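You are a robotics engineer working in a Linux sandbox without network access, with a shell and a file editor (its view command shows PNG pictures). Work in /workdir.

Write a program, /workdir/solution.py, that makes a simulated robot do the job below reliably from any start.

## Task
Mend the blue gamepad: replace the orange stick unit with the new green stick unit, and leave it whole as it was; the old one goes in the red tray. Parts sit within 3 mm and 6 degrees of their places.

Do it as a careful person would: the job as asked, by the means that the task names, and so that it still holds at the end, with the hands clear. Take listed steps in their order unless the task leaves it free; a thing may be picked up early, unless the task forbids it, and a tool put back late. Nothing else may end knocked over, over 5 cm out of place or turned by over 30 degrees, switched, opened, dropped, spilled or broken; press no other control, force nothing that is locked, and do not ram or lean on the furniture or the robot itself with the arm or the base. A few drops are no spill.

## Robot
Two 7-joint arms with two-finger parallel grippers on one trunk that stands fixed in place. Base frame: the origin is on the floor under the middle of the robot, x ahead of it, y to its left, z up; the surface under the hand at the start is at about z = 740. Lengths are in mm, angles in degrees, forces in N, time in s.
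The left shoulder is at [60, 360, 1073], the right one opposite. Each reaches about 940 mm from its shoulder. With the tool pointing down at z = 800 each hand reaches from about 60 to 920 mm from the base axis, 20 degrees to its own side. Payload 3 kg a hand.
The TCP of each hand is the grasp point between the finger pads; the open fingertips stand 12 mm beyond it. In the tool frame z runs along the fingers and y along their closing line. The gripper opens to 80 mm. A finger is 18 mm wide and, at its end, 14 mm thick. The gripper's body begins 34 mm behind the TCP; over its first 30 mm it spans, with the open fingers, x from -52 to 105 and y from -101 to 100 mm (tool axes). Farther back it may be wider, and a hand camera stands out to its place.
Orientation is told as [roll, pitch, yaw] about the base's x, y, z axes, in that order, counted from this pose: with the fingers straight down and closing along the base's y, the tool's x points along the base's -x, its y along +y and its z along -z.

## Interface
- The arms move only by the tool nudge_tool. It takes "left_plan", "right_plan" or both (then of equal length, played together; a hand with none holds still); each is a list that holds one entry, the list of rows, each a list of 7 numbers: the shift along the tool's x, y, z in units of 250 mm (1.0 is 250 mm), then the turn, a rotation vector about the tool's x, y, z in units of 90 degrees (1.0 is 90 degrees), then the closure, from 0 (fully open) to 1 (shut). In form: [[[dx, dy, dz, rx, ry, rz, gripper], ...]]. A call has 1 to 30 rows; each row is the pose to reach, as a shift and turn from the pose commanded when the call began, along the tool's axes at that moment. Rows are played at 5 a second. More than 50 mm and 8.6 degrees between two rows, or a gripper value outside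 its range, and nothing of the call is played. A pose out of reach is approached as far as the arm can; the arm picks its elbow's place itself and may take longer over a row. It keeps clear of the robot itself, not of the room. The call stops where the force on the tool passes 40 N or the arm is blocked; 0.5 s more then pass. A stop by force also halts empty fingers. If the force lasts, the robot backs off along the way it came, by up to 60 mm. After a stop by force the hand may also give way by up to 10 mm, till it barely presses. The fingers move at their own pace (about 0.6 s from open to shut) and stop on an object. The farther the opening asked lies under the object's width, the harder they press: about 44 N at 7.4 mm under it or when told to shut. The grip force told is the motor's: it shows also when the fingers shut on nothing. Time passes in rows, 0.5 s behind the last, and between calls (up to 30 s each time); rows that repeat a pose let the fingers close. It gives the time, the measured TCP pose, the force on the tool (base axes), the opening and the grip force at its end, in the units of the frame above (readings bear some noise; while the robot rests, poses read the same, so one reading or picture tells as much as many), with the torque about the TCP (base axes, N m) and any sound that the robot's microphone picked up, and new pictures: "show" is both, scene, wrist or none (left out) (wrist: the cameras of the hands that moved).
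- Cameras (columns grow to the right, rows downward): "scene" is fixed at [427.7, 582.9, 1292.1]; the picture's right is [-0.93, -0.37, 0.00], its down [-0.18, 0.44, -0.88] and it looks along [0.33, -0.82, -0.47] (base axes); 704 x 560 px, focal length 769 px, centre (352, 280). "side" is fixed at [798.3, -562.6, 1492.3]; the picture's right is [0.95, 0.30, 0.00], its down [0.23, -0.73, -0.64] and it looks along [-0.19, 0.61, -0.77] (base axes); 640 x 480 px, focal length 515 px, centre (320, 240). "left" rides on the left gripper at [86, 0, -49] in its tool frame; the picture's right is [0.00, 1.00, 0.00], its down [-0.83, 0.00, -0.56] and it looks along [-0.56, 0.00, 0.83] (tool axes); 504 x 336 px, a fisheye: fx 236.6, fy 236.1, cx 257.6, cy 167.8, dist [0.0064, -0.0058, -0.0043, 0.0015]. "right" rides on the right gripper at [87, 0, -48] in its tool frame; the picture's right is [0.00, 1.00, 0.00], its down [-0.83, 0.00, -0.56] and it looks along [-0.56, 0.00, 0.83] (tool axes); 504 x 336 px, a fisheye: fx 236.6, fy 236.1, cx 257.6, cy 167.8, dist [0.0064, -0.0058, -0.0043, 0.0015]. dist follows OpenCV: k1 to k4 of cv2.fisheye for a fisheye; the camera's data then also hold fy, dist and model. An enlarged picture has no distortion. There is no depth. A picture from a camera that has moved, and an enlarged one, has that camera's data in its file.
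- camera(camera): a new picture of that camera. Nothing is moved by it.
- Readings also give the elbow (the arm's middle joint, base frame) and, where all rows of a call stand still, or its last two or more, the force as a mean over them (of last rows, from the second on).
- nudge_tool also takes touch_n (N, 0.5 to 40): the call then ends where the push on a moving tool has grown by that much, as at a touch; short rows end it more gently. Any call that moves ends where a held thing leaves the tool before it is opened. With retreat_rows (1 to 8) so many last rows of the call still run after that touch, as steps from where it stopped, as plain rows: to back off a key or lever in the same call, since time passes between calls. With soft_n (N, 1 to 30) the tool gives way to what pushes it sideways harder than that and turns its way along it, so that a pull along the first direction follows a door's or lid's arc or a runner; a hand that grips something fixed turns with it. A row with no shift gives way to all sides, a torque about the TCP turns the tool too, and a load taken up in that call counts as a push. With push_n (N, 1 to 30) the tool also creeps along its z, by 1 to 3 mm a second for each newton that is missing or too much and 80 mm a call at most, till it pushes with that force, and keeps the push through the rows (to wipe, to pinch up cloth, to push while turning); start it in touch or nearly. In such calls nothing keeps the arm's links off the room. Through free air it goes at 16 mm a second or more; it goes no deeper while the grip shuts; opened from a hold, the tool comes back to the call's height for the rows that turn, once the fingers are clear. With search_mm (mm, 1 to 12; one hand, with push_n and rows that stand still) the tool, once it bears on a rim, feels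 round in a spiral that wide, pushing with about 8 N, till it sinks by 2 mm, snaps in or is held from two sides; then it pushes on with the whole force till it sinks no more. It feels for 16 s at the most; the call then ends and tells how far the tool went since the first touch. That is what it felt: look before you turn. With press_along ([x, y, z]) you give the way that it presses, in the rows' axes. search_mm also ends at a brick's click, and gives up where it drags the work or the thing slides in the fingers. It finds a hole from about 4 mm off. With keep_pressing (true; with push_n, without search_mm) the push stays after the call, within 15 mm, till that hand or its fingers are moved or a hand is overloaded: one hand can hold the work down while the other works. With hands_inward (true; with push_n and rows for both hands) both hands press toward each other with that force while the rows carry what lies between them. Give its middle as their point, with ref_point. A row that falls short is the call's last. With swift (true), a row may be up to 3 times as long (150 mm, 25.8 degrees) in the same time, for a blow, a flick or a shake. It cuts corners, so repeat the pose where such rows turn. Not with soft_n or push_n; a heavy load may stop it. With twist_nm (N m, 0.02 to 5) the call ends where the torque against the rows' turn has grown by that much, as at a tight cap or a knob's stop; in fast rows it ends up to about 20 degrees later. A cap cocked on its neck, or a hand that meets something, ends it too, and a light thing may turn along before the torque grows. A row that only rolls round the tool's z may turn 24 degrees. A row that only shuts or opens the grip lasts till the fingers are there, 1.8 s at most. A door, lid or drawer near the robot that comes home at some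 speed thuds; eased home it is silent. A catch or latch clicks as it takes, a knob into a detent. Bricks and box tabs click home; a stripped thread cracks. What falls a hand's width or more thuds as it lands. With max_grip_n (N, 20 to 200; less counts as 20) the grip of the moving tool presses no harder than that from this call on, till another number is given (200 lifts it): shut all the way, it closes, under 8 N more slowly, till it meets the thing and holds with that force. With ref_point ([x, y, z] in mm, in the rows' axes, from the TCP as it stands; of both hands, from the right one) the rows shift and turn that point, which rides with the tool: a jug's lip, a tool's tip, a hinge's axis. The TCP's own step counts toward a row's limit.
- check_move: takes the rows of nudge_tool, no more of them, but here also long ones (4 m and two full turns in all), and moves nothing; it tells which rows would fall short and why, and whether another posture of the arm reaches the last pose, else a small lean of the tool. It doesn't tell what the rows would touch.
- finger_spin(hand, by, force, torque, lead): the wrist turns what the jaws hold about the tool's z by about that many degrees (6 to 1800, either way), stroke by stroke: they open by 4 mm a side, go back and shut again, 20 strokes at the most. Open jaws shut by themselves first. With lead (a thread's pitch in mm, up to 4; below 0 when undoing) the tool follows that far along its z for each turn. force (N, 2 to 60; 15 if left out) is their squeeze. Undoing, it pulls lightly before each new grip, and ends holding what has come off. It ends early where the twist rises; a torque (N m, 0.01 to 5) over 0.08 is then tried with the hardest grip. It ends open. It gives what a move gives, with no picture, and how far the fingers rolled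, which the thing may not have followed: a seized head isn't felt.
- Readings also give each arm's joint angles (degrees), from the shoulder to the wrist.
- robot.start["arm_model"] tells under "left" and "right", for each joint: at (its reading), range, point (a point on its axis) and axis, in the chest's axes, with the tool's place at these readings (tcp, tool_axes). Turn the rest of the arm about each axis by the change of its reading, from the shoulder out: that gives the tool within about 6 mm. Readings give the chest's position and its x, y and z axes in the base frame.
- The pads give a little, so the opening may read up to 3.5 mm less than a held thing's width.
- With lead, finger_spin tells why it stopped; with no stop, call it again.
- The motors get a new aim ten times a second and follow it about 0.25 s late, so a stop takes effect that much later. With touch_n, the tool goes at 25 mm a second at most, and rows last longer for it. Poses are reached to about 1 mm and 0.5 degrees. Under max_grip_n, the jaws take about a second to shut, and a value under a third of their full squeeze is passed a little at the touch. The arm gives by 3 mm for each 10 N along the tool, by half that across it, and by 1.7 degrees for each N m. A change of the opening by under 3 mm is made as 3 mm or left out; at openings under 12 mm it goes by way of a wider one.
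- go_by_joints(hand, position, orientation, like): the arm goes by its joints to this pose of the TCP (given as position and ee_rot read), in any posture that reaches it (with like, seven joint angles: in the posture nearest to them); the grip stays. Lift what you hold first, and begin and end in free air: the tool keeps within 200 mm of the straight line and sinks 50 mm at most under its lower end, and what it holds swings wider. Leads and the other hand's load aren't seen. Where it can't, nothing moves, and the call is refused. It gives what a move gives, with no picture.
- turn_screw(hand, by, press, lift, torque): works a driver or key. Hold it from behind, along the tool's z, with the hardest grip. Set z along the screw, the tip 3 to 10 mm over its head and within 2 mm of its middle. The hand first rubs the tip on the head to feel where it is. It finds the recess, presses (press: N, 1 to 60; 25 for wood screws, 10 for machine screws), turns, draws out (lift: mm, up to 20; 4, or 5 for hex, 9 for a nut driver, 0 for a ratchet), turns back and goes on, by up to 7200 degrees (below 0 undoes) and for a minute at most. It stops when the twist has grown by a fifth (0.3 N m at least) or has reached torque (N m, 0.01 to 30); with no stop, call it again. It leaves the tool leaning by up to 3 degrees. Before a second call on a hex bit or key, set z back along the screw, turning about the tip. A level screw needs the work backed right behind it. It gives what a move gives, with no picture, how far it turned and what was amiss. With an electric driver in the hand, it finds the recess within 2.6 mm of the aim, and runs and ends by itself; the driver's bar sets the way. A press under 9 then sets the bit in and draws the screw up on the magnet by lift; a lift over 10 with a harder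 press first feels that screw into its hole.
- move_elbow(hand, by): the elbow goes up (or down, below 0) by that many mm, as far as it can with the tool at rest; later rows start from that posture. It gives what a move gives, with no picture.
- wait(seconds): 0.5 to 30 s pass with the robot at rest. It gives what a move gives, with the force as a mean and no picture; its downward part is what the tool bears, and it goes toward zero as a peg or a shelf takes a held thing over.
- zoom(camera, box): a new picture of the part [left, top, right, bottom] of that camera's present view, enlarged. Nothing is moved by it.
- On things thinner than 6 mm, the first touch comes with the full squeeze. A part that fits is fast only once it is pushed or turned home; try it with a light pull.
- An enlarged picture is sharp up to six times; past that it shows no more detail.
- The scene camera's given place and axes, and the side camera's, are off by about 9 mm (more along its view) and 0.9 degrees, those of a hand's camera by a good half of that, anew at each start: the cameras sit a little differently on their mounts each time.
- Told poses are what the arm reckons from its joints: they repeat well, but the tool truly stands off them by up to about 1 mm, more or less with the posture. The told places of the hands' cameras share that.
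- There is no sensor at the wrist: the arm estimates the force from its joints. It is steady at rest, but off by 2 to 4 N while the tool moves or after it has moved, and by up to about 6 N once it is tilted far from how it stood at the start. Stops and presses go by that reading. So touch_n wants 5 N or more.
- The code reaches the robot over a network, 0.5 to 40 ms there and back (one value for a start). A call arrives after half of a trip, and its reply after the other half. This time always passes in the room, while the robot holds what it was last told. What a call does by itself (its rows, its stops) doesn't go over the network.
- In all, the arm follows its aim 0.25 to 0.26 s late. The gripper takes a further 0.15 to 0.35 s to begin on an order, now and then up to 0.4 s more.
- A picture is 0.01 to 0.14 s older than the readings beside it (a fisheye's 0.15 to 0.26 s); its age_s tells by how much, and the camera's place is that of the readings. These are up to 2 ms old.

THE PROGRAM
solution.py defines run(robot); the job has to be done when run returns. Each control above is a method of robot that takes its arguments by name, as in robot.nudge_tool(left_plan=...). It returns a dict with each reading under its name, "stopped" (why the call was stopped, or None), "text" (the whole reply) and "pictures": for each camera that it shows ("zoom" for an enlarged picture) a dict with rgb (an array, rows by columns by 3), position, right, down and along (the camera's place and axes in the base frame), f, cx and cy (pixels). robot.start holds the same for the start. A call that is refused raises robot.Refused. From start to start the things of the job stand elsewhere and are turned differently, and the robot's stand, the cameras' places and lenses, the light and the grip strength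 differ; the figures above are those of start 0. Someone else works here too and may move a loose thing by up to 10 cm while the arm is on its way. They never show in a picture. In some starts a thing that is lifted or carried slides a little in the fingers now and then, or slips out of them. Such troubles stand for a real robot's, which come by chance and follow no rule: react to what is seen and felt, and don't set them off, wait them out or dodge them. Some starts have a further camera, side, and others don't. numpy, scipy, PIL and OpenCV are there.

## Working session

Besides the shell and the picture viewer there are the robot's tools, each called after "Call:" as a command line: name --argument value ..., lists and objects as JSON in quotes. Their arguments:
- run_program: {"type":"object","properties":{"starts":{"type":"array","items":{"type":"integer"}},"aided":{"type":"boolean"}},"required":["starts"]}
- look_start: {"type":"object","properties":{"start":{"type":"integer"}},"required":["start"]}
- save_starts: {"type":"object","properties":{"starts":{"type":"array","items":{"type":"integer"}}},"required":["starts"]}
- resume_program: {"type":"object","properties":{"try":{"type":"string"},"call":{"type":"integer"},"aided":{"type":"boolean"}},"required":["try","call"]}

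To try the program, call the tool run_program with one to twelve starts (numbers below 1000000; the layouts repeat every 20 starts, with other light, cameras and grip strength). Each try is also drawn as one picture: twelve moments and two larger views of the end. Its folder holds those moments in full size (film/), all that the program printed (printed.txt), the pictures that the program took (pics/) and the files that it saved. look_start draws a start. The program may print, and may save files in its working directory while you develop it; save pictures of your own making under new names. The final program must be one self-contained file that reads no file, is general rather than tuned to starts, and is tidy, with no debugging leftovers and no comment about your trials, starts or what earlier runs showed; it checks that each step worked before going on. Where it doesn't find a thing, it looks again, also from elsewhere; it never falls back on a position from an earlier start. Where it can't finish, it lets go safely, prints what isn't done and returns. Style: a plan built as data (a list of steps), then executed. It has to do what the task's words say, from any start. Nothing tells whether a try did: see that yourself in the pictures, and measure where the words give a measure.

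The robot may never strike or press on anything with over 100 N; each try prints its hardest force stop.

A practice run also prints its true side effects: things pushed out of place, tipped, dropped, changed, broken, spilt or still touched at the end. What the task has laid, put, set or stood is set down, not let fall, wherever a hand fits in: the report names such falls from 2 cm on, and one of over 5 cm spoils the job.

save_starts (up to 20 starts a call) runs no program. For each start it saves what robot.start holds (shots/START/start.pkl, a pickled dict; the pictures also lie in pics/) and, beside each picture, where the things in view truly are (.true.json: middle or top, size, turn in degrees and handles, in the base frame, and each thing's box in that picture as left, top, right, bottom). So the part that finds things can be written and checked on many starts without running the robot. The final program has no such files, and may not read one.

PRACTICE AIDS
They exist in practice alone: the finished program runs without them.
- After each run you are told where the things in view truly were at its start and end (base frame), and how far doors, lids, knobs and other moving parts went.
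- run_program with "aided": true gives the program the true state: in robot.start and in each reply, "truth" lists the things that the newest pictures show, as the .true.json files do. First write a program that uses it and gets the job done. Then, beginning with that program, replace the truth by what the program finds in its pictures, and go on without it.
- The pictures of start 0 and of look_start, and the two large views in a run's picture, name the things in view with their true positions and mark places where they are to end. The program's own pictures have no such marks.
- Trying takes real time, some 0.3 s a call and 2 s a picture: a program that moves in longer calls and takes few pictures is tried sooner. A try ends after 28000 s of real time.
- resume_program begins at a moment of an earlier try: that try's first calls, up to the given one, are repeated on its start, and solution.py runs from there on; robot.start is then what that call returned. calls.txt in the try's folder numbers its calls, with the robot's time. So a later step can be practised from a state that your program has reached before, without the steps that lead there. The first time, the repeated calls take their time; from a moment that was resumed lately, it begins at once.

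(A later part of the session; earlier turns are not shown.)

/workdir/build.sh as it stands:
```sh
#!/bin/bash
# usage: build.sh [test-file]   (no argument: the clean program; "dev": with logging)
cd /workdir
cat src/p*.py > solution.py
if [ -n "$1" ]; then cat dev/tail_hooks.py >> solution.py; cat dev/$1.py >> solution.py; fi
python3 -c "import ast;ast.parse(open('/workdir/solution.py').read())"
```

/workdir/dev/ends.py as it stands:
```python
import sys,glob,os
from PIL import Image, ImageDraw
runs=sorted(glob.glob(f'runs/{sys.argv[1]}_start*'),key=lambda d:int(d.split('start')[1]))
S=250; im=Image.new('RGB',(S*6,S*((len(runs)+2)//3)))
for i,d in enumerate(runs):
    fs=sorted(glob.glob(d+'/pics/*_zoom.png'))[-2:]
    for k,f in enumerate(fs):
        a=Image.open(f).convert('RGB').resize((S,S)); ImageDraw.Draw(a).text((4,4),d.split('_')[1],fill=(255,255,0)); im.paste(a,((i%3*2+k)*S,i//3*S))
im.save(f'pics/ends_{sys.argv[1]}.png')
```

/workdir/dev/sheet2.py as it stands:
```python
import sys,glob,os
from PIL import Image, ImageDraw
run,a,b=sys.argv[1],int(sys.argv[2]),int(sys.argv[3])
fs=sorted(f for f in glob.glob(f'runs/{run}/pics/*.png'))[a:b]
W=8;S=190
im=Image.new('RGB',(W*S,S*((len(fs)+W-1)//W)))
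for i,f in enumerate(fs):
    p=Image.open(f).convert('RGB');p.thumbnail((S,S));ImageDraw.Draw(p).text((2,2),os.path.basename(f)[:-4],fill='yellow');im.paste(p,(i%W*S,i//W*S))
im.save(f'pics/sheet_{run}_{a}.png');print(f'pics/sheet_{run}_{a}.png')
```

Call:
run_program --starts '[131,133,121,126,127,138]' --aided true

```text
start 131: the program ran to its end; ended at 294 s after 371 calls; force stops 0; side effects: none; picture: runs/060_start131/film.png
truly, at the start (base frame, mm): green stick unit middle [727.0, 182.0, 761.0], turned -130.0 degrees; black thumb grip middle [676.0, 68.0, 787.0], turned -90.0 degrees; black thumb grip middle [676.0, 33.0, 787.0], turned -90.0 degrees; stick cover middle [679.0, 50.0, 771.0], turned -90.0 degrees; mend tray top [760.0, -145.0, 750.0], turned -90.0 degrees; red tray middle [760.0, -145.0, 757.0], turned -90.0 degrees; blue jack plug middle [788.0, -376.0, 746.0], turned -90.0 degrees; blue gamepad middle [672.0, 50.0, 760.0], turned -90.0 degrees; yellow jack plug middle [816.0, -394.0, 746.0], turned -90.0 degrees; brown work board middle [700.0, 50.0, 762.0], turned -90.0 degrees; blue patch lead middle [653.0, -478.0, 742.0]; yellow patch lead middle [678.0, -478.0, 742.0]; white patch lead middle [704.0, -478.0, 742.0]; red patch lead middle [731.0, -478.0, 742.0]; white jack plug middle [844.0, -412.0, 746.0], turned -90.0 degrees; green patch lead middle [758.0, -478.0, 742.0]
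truly, at the end (base frame, mm): green stick unit middle [727.0, 182.0, 761.0], turned -130.0 degrees; green stick unit middle [676.0, 32.0, 772.0], turned -90.0 degrees; black thumb grip middle [676.0, 68.0, 787.0], turned -81.0 degrees; black thumb grip middle [676.0, 32.0, 787.0], turned -81.0 degrees; stick cover middle [679.0, 50.0, 771.0], turned -90.0 degrees; orange stick unit middle [676.0, 68.0, 772.0], turned -90.0 degrees; mend tray top [760.0, -145.0, 750.0], turned -90.0 degrees; blue gamepad middle [672.0, 50.0, 760.0], turned -90.0 degrees; brown work board middle [700.0, 50.0, 762.0], turned -90.0 degrees; red tray middle [760.0, -145.0, 757.0], turned -90.0 degrees; blue gamepad leaflet middle [945.0, 32.0, 873.0], turned -90.0 degrees; yellow cloth middle [649.0, 601.0, 763.0], its own corners [[648.0, 608.0, 741.0], [619.0, 507.0, 741.0], [632.0, 577.0, 800.0], [670.0, 719.0, 741.0]], 22% lying open; blue jack plug middle [788.0, -376.0, 746.0], turned -90.0 degrees
0r-board t1 put1357 yaw -89>-89 tilt 2>0 d[-1, 0, -10] off[-0.2, 0.4]
0l-board t0 put1350>go850 yaw -89>-90 tilt 0>2 d[9, -142, -57] off[0.4, 0.9]
0l-home t0 put1347>go850 yaw -89>-82 tilt 0>1 d[-9, 171, 67] off[0.3, 1.1]
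0l-home t0 put1366>release1373>set_jaws649 yaw -82>-82 tilt 2>0 d[0, 0, 0] off[-0.3, 1.7]
0r-home t1 put1347>go850 yaw -89>-83 tilt 0>2 d[61, 226, 67] off[0.4, 1.3]
0r-home t1 put1356>go850 yaw -83>-83 tilt 2>5 d[0, 0, -3] off[0.1, 0.1]
0r-home t1 put1357 yaw -83>-82 tilt 5>3 d[0, 1, -6] off[-0.2, 1.2]
0r-home t1 put1366>release1373>set_jaws649 yaw -82>-81 tilt 3>15 d[0, 1, -4] off[-0.1, 2.1]
0r-home t1 put1368>seat1395 yaw -81>-82 tilt 15>0 d[0, -1, -2] off[-0.2, 1.4]
1r-board t1 take1325>shut_on653>set_jaws649 yaw -81>-82 tilt 0>2 d[0, 1, 0] off[0.4, 0.4]
1l-board t0 put1350>go850 yaw -82>-82 tilt 0>2 d[8, -143, -56] off[-0.1, -0.2]
1l-home t0 put1366>release1373>set_jaws649 yaw -81>-81 tilt 2>0 d[0, 0, 0] off[-0.3, 0.8]
1r-home t1 put1347>go850 yaw -81>-81 tilt 0>2 d[62, 225, 67] off[0.2, 2.0]
1r-home t1 put1357 yaw -81>-81 tilt 3>1 d[-1, 0, -12] off[-0.7, 0.8]
end [(-81.0, 0), (-81.0, 0)]

start 133: the program ran to its end; ended at 318 s after 394 calls; force stops 0; side effects: none; picture: runs/060_start133/film.png
truly, at the start (base frame, mm): green stick unit middle [706.0, 32.0, 761.0], turned 75.0 degrees; black thumb grip middle [626.0, -32.0, 787.0], turned -90.0 degrees; black thumb grip middle [626.0, -67.0, 787.0], turned -90.0 degrees; stick cover middle [629.0, -50.0, 771.0], turned -90.0 degrees; mend tray top [710.0, -245.0, 750.0], turned -90.0 degrees; red tray middle [710.0, -245.0, 757.0], turned -90.0 degrees; blue gamepad middle [622.0, -50.0, 760.0], turned -90.0 degrees; brown work board middle [650.0, -50.0, 762.0], turned -90.0 degrees; blue jack plug middle [738.0, -476.0, 746.0], turned -90.0 degrees; yellow jack plug middle [766.0, -494.0, 746.0], turned -90.0 degrees; blue gamepad leaflet middle [896.0, -31.0, 873.0],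 turned -90.0 degrees
truly, at the end (base frame, mm): green stick unit middle [706.0, 32.0, 761.0], turned 75.0 degrees; green stick unit middle [626.0, -67.0, 772.0], turned -90.0 degrees; black thumb grip middle [626.0, -32.0, 787.0], turned -90.0 degrees; black thumb grip middle [626.0, -67.0, 787.0], turned -97.0 degrees; stick cover middle [629.0, -50.0, 771.0], turned -90.0 degrees; orange stick unit middle [626.0, -32.0, 772.0], turned -90.0 degrees; mend tray top [710.0, -245.0, 750.0], turned -90.0 degrees; blue gamepad middle [622.0, -50.0, 760.0], turned -90.0 degrees; brown work board middle [650.0, -50.0, 762.0], turned -90.0 degrees; red tray middle [710.0, -245.0, 757.0], turned -90.0 degrees; blue gamepad leaflet middle [896.0, -31.0, 873.0], turned -90.0 degrees; yellow cloth middle [599.0, 502.0, 763.0], its own corners [[597.0, 508.0, 741.0], [569.0, 407.0, 741.0], [582.0, 477.0, 800.0], [620.0, 620.0, 741.0]], 22% lying open; blue jack plug middle [738.0, -476.0, 746.0], turned -90.0 degrees
Hitch: the right thumb grip is no longer where it was
0l-board t0 take1325>shut_on653>set_jaws649 yaw -90>-90 tilt 0>2 d[1, 0, 0] off[0.4, 0.5]
0l-board t0 put1366>release1373>set_jaws649 yaw -90>-90 tilt 3>0 d[0, 0, -1] off[-0.5, 0.2]
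0r-home t1 rise623 yaw -90>-92 tilt 0>0 d[45, 23, 0] off[45.4, 23.8]
0r-home t1 put1347>go850 yaw -93>-93 tilt 0>2 d[19, 201, 67] off[0.3, 1.0]
0r-home t1 put1356>go850 yaw -93>-93 tilt 2>5 d[0, -2, -3] off[-0.2, 0.1]
0r-home t1 put1357 yaw -93>-96 tilt 5>2 d[0, 1, -8] off[-0.1, 0.8]
0r-home t1 put1366>release1373>set_jaws649 yaw -96>-95 tilt 2>0 d[0, 0, -4] off[0.5, 1.1]
1l-home t0 put1368>seat1395 yaw -90>-90 tilt 2>0 d[0, 0, 0] off[0.8, 0.1]
end [(-90.0, 0), (-97.0, 0)]

start 121: the program ran to its end; ended at 294 s after 375 calls; force stops 0; side effects: none; picture: runs/060_start121/film.png
truly, at the start (base frame, mm): green stick unit middle [772.0, 44.0, 761.0], turned -172.0 degrees; black thumb grip middle [626.0, -132.0, 787.0], turned -90.0 degrees; black thumb grip middle [626.0, -167.0, 787.0], turned -90.0 degrees; stick cover middle [629.0, -150.0, 771.0], turned -90.0 degrees; mend tray top [710.0, -345.0, 750.0], turned -90.0 degrees; blue gamepad middle [622.0, -150.0, 760.0], turned -90.0 degrees; brown work board middle [650.0, -150.0, 762.0], turned -90.0 degrees; red tray middle [710.0, -345.0, 757.0], turned -90.0 degrees; blue patch lead middle [604.0, -678.0, 742.0]; yellow cloth middle [599.0, 402.0, 763.0], its own corners [[597.0, 408.0, 741.0], [569.0, 307.0, 741.0], [582.0, 377.0, 800.0], [620.0, 520.0, 741.0]], 22% lying open
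truly, at the end (base frame, mm): green stick unit middle [772.0, 44.0, 761.0], turned -172.0 degrees; green stick unit middle [626.0, -168.0, 772.0], turned -90.0 degrees; black thumb grip middle [626.0, -133.0, 787.0], turned -83.0 degrees; black thumb grip middle [626.0, -168.0, 787.0], turned -89.0 degrees; stick cover middle [629.0, -150.0, 771.0], turned -90.0 degrees; orange stick unit middle [626.0, -133.0, 772.0], turned -90.0 degrees; mend tray top [710.0, -345.0, 750.0], turned -90.0 degrees; blue gamepad middle [622.0, -150.0, 760.0], turned -90.0 degrees; brown work board middle [650.0, -150.0, 762.0], turned -90.0 degrees; red tray middle [710.0, -345.0, 757.0], turned -90.0 degrees; yellow cloth middle [599.0, 402.0, 763.0], its own corners [[597.0, 408.0, 741.0], [569.0, 307.0, 741.0], [582.0, 377.0, 800.0], [620.0, 520.0, 741.0]], 22% lying open; blue gamepad leaflet middle [915.0, -139.0, 873.0], turned -91.0 degrees; blue jack plug middle [738.0, -576.0, 746.0], turned -90.0 degrees
0l-home t0 take1325>shut_on653>set_jaws649 yaw -90>-90 tilt 0>2 d[0, 0, 0] off[0.4, -0.6]
0l-home t0 take1325>shut_on656>set_jaws649 yaw -90>-90 tilt 2>0 d[0, 0, 0] off[0.4, -0.6]
0r-home t1 put1347>go850 yaw -90>-90 tilt 0>2 d[61, 225, 68] off[0.5, 1.3]
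1l-home t0 put1357 yaw -90>-90 tilt 2>4 d[0, -1, -5] off[0.1, 0.1]
1l-home t0 put1366>release1373>set_jaws649 yaw -90>-83 tilt 4>4 d[0, 0, -7] off[0.2, 0.0]
1l-home t0 put1368>seat1395 yaw -83>-83 tilt 4>0 d[0, 0, 0] off[-0.9, -1.6]
1r-home t1 put1357 yaw -90>-89 tilt 1>3 d[0, 0, -10] off[0.3, -0.1]
1r-home t1 put1368>seat1395 yaw -89>-89 tilt 3>0 d[-1, 0, -1] off[-0.4, -1.5]
end [(-83.0, 0), (-89.0, 0)]

start 126: the program ran to its end; ended at 296 s after 371 calls; force stops 0; side effects: none; picture: runs/060_start126/film.png
truly, at the start (base frame, mm): green stick unit middle [777.0, 193.0, 761.0], turned 45.0 degrees; black thumb grip middle [626.0, 68.0, 787.0], turned -90.0 degrees; black thumb grip middle [626.0, 33.0, 787.0], turned -90.0 degrees; stick cover middle [629.0, 50.0, 771.0], turned -90.0 degrees; mend tray top [710.0, -145.0, 750.0], turned -90.0 degrees; red tray middle [710.0, -145.0, 757.0], turned -90.0 degrees; blue gamepad middle [622.0, 50.0, 760.0], turned -90.0 degrees; blue jack plug middle [738.0, -376.0, 746.0], turned -90.0 degrees; brown work board middle [650.0, 50.0, 762.0], turned -90.0 degrees; yellow jack plug middle [766.0, -394.0, 746.0], turned -90.0 degrees; blue patch lead middle [604.0, -478.0, 742.0]; yellow patch lead middle [629.0, -478.0, 742.0]; white patch lead middle [654.0, -478.0, 742.0]; red patch lead middle [681.0, -478.0, 742.0]; green patch lead middle [708.0, -478.0, 742.0]; white jack plug middle [794.0, -412.0, 746.0], turned -90.0 degrees
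truly, at the end (base frame, mm): green stick unit middle [777.0, 193.0, 761.0], turned 45.0 degrees; green stick unit middle [626.0, 32.0, 772.0], turned -90.0 degrees; black thumb grip middle [626.0, 67.0, 787.0], turned -89.0 degrees; black thumb grip middle [626.0, 32.0, 787.0], turned -82.0 degrees; stick cover middle [629.0, 50.0, 771.0], turned -90.0 degrees; orange stick unit middle [626.0, 67.0, 772.0], turned -90.0 degrees; mend tray top [710.0, -145.0, 750.0], turned -90.0 degrees; blue gamepad middle [622.0, 50.0, 760.0], turned -90.0 degrees; brown work board middle [650.0, 50.0, 762.0], turned -90.0 degrees; red tray middle [710.0, -145.0, 757.0], turned -90.0 degrees; blue gamepad leaflet middle [910.0, 42.0, 873.0], turned -89.0 degrees; yellow cloth middle [599.0, 602.0, 763.0], its own corners [[597.0, 608.0, 741.0], [569.0, 507.0, 741.0], [581.0, 577.0, 800.0], [620.0, 720.0, 741.0]], 22% lying open; blue jack plug middle [738.0, -376.0, 746.0], turned -90.0 degrees
0r-home t1 put1356>go850 yaw -90>-90 tilt 0>3 d[0, 0, -3] off[0.1, 1.7]
0r-home t1 put1366>release1373>set_jaws649 yaw -90>-87 tilt 3>2 d[0, 0, -5] off[-0.1, 1.5]
0r-home t1 put1368>seat1395 yaw -87>-87 tilt 2>0 d[0, 0, -1] off[0.9, 0.2]
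1l-home t0 put1366>release1373>set_jaws649 yaw -89>-89 tilt 2>0 d[0, 0, 0] off[-0.2, 0.9]
1r-home t1 put1347>go850 yaw -86>-86 tilt 0>2 d[62, 226, 68] off[-0.1, 0.5]
1r-home t1 put1356>go850 yaw -86>-86 tilt 2>4 d[0, -1, -3] off[-0.3, 0.0]
1r-home t1 put1357 yaw -86>-83 tilt 4>2 d[1, 0, -12] off[0.5, 1.2]
end [(-89.0, 0), (-82.0, 0)]

start 127: the program ran to its end; ended at 492 s after 534 calls; force stops 0; side effects: none; picture: runs/060_start127/film.png
truly, at the start (base frame, mm): green stick unit middle [755.0, 105.0, 763.0], turned 45.0 degrees; black thumb grip middle [626.0, -82.0, 787.0], turned -90.0 degrees; black thumb grip middle [626.0, -117.0, 787.0], turned -90.0 degrees; stick cover middle [629.0, -100.0, 771.0], turned -90.0 degrees; mend tray top [710.0, -295.0, 750.0], turned -90.0 degrees; red tray middle [710.0, -295.0, 757.0], turned -90.0 degrees; blue gamepad middle [622.0, -100.0, 760.0], turned -90.0 degrees; brown work board middle [650.0, -100.0, 762.0], turned -90.0 degrees; blue jack plug middle [738.0, -526.0, 746.0], turned -90.0 degrees; blue gamepad leaflet middle [913.0, -172.0, 873.0], turned -87.0 degrees; yellow jack plug middle [766.0, -544.0, 746.0], turned -90.0 degrees; blue patch lead middle [604.0, -628.0, 742.0]; yellow patch lead middle [629.0, -628.0, 742.0]
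truly, at the end (base frame, mm): green stick unit middle [755.0, 105.0, 763.0], turned 45.0 degrees; green stick unit middle [626.0, -117.0, 772.0], turned -90.0 degrees; black thumb grip middle [626.0, -82.0, 787.0], turned 27.0 degrees; black thumb grip middle [627.0, -117.0, 787.0], turned -38.0 degrees; stick cover middle [629.0, -100.0, 771.0], turned -90.0 degrees; orange stick unit middle [626.0, -82.0, 772.0], turned -90.0 degrees; mend tray top [710.0, -295.0, 750.0], turned -90.0 degrees; blue gamepad middle [622.0, -100.0, 760.0], turned -90.0 degrees; brown work board middle [650.0, -100.0, 762.0], turned -90.0 degrees; red tray middle [710.0, -295.0, 757.0], turned -90.0 degrees; yellow cloth middle [599.0, 452.0, 763.0], its own corners [[597.0, 458.0, 741.0], [569.0, 357.0, 741.0], [582.0, 427.0, 800.0], [620.0, 570.0, 741.0]], 22% lying open; blue gamepad leaflet middle [913.0, -172.0, 873.0], turned -87.0 degrees; blue jack plug middle [738.0, -526.0, 746.0], turned -90.0 degrees
Hitch: the right thumb grip is no longer where it was
0l-home t0 put1366>release1373>set_jaws649 yaw -90>-89 tilt 2>0 d[-1, 0, 0] off[-0.3, 0.8]
0r-home t1 put1347>go850 yaw -90>-90 tilt 0>2 d[61, 224, 67] off[0.1, 1.0]
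0r-home t1 put1368>seat1395 yaw -90>-90 tilt 2>0 d[0, 0, -1] off[0.0, 0.5]
1l-board t0 put1366>release1383>set_jaws649 yaw -89>-84 tilt 1>63 d[17, -3, -24] off[8.9, -2.7]
1l-board t0 put1350>go850 yaw -84>-84 tilt 64>2 d[-73, 279, 0] off[5.0, -1.1]
1l-home t0 put1347>go850 yaw -84>26 tilt 0>1 d[58, -104, 67] off[-0.3, 1.5]
1r-home t1 rise623 yaw -90>-112 tilt 0>0 d[85, 39, 0] off[85.5, 39.9]
1r-home t1 put1347>go850 yaw -112>-27 tilt 0>2 d[-19, 178, 67] off[0.0, 1.3]
1r-home t1 put1366>release1373>set_jaws649 yaw -27>-37 tilt 1>3 d[-1, 0, -7] off[-0.7, 1.4]
1r-home t1 put1368>seat1395 yaw -37>-38 tilt 3>0 d[1, -1, -1] off[0.6, -0.1]
end [(27.0, 0), (-38.0, 0)]

start 138: the program ran to its end; ended at 296 s after 371 calls; force stops 0; side effects: none; picture: runs/060_start138/film.png
truly, at the start (base frame, mm): green stick unit middle [823.0, -67.0, 761.0], turned 78.0 degrees; black thumb grip middle [726.0, -32.0, 787.0], turned -90.0 degrees; black thumb grip middle [726.0, -67.0, 787.0], turned -90.0 degrees; stick cover middle [729.0, -50.0, 771.0], turned -90.0 degrees; mend tray top [810.0, -245.0, 750.0], turned -90.0 degrees; blue patch lead middle [704.0, -578.0, 742.0]; yellow patch lead middle [729.0, -578.0, 742.0]; red tray middle [810.0, -245.0, 757.0], turned -90.0 degrees; white patch lead middle [754.0, -578.0, 742.0]; blue jack plug middle [838.0, -476.0, 746.0], turned -90.0 degrees; red patch lead middle [781.0, -578.0, 742.0]; green patch lead middle [808.0, -578.0, 742.0]; yellow jack plug middle [866.0, -494.0, 746.0], turned -90.0 degrees
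truly, at the end (base frame, mm): green stick unit middle [823.0, -67.0, 761.0], turned 78.0 degrees; green stick unit middle [726.0, -67.0, 772.0], turned -90.0 degrees; black thumb grip middle [726.0, -32.0, 787.0], turned -81.0 degrees; black thumb grip middle [727.0, -67.0, 787.0], turned -90.0 degrees; stick cover middle [729.0, -50.0, 771.0], turned -90.0 degrees; orange stick unit middle [726.0, -32.0, 772.0], turned -90.0 degrees; mend tray top [810.0, -245.0, 750.0], turned -90.0 degrees; blue gamepad middle [722.0, -50.0, 760.0], turned -90.0 degrees; brown work board middle [750.0, -50.0, 762.0], turned -90.0 degrees; red tray middle [810.0, -245.0, 757.0], turned -90.0 degrees; blue gamepad leaflet middle [1007.0, -71.0, 873.0], turned -93.0 degrees; yellow cloth middle [699.0, 502.0, 763.0], its own corners [[697.0, 508.0, 741.0], [669.0, 407.0, 741.0], [682.0, 477.0, 800.0], [720.0, 620.0, 741.0]], 22% lying open; blue jack plug middle [838.0, -476.0, 746.0], turned -90.0 degrees
0l-home t0 put1356>go850 yaw -90>-90 tilt 0>2 d[0, 1, -3] off[-0.6, 1.0]
0r-home t1 put1347>go850 yaw -90>-90 tilt 0>2 d[63, 224, 67] off[-0.6, 1.0]
0r-home t1 put1366>release1373>set_jaws649 yaw -90>-90 tilt 2>0 d[1, 0, 0] off[0.5, 1.4]
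1l-board t0 put1350>go850 yaw -90>-81 tilt 0>0 d[7, -142, -57] off[0.2, 0.8]
1r-home t1 put1347>go850 yaw -90>-89 tilt 0>2 d[62, 225, 67] off[0.2, 1.8]
end [(-81.0, 0), (-90.0, 0)]
```

```bash
cd /workdir; ./build.sh; cmp solution.py old/solution_final_v9.py && echo same; python3 dev/ends.py 059 | tail -1; python3 dev/sheet2.py 059_start137 16 64
```

```text
same
pics/sheet_059_start137_16.png
```

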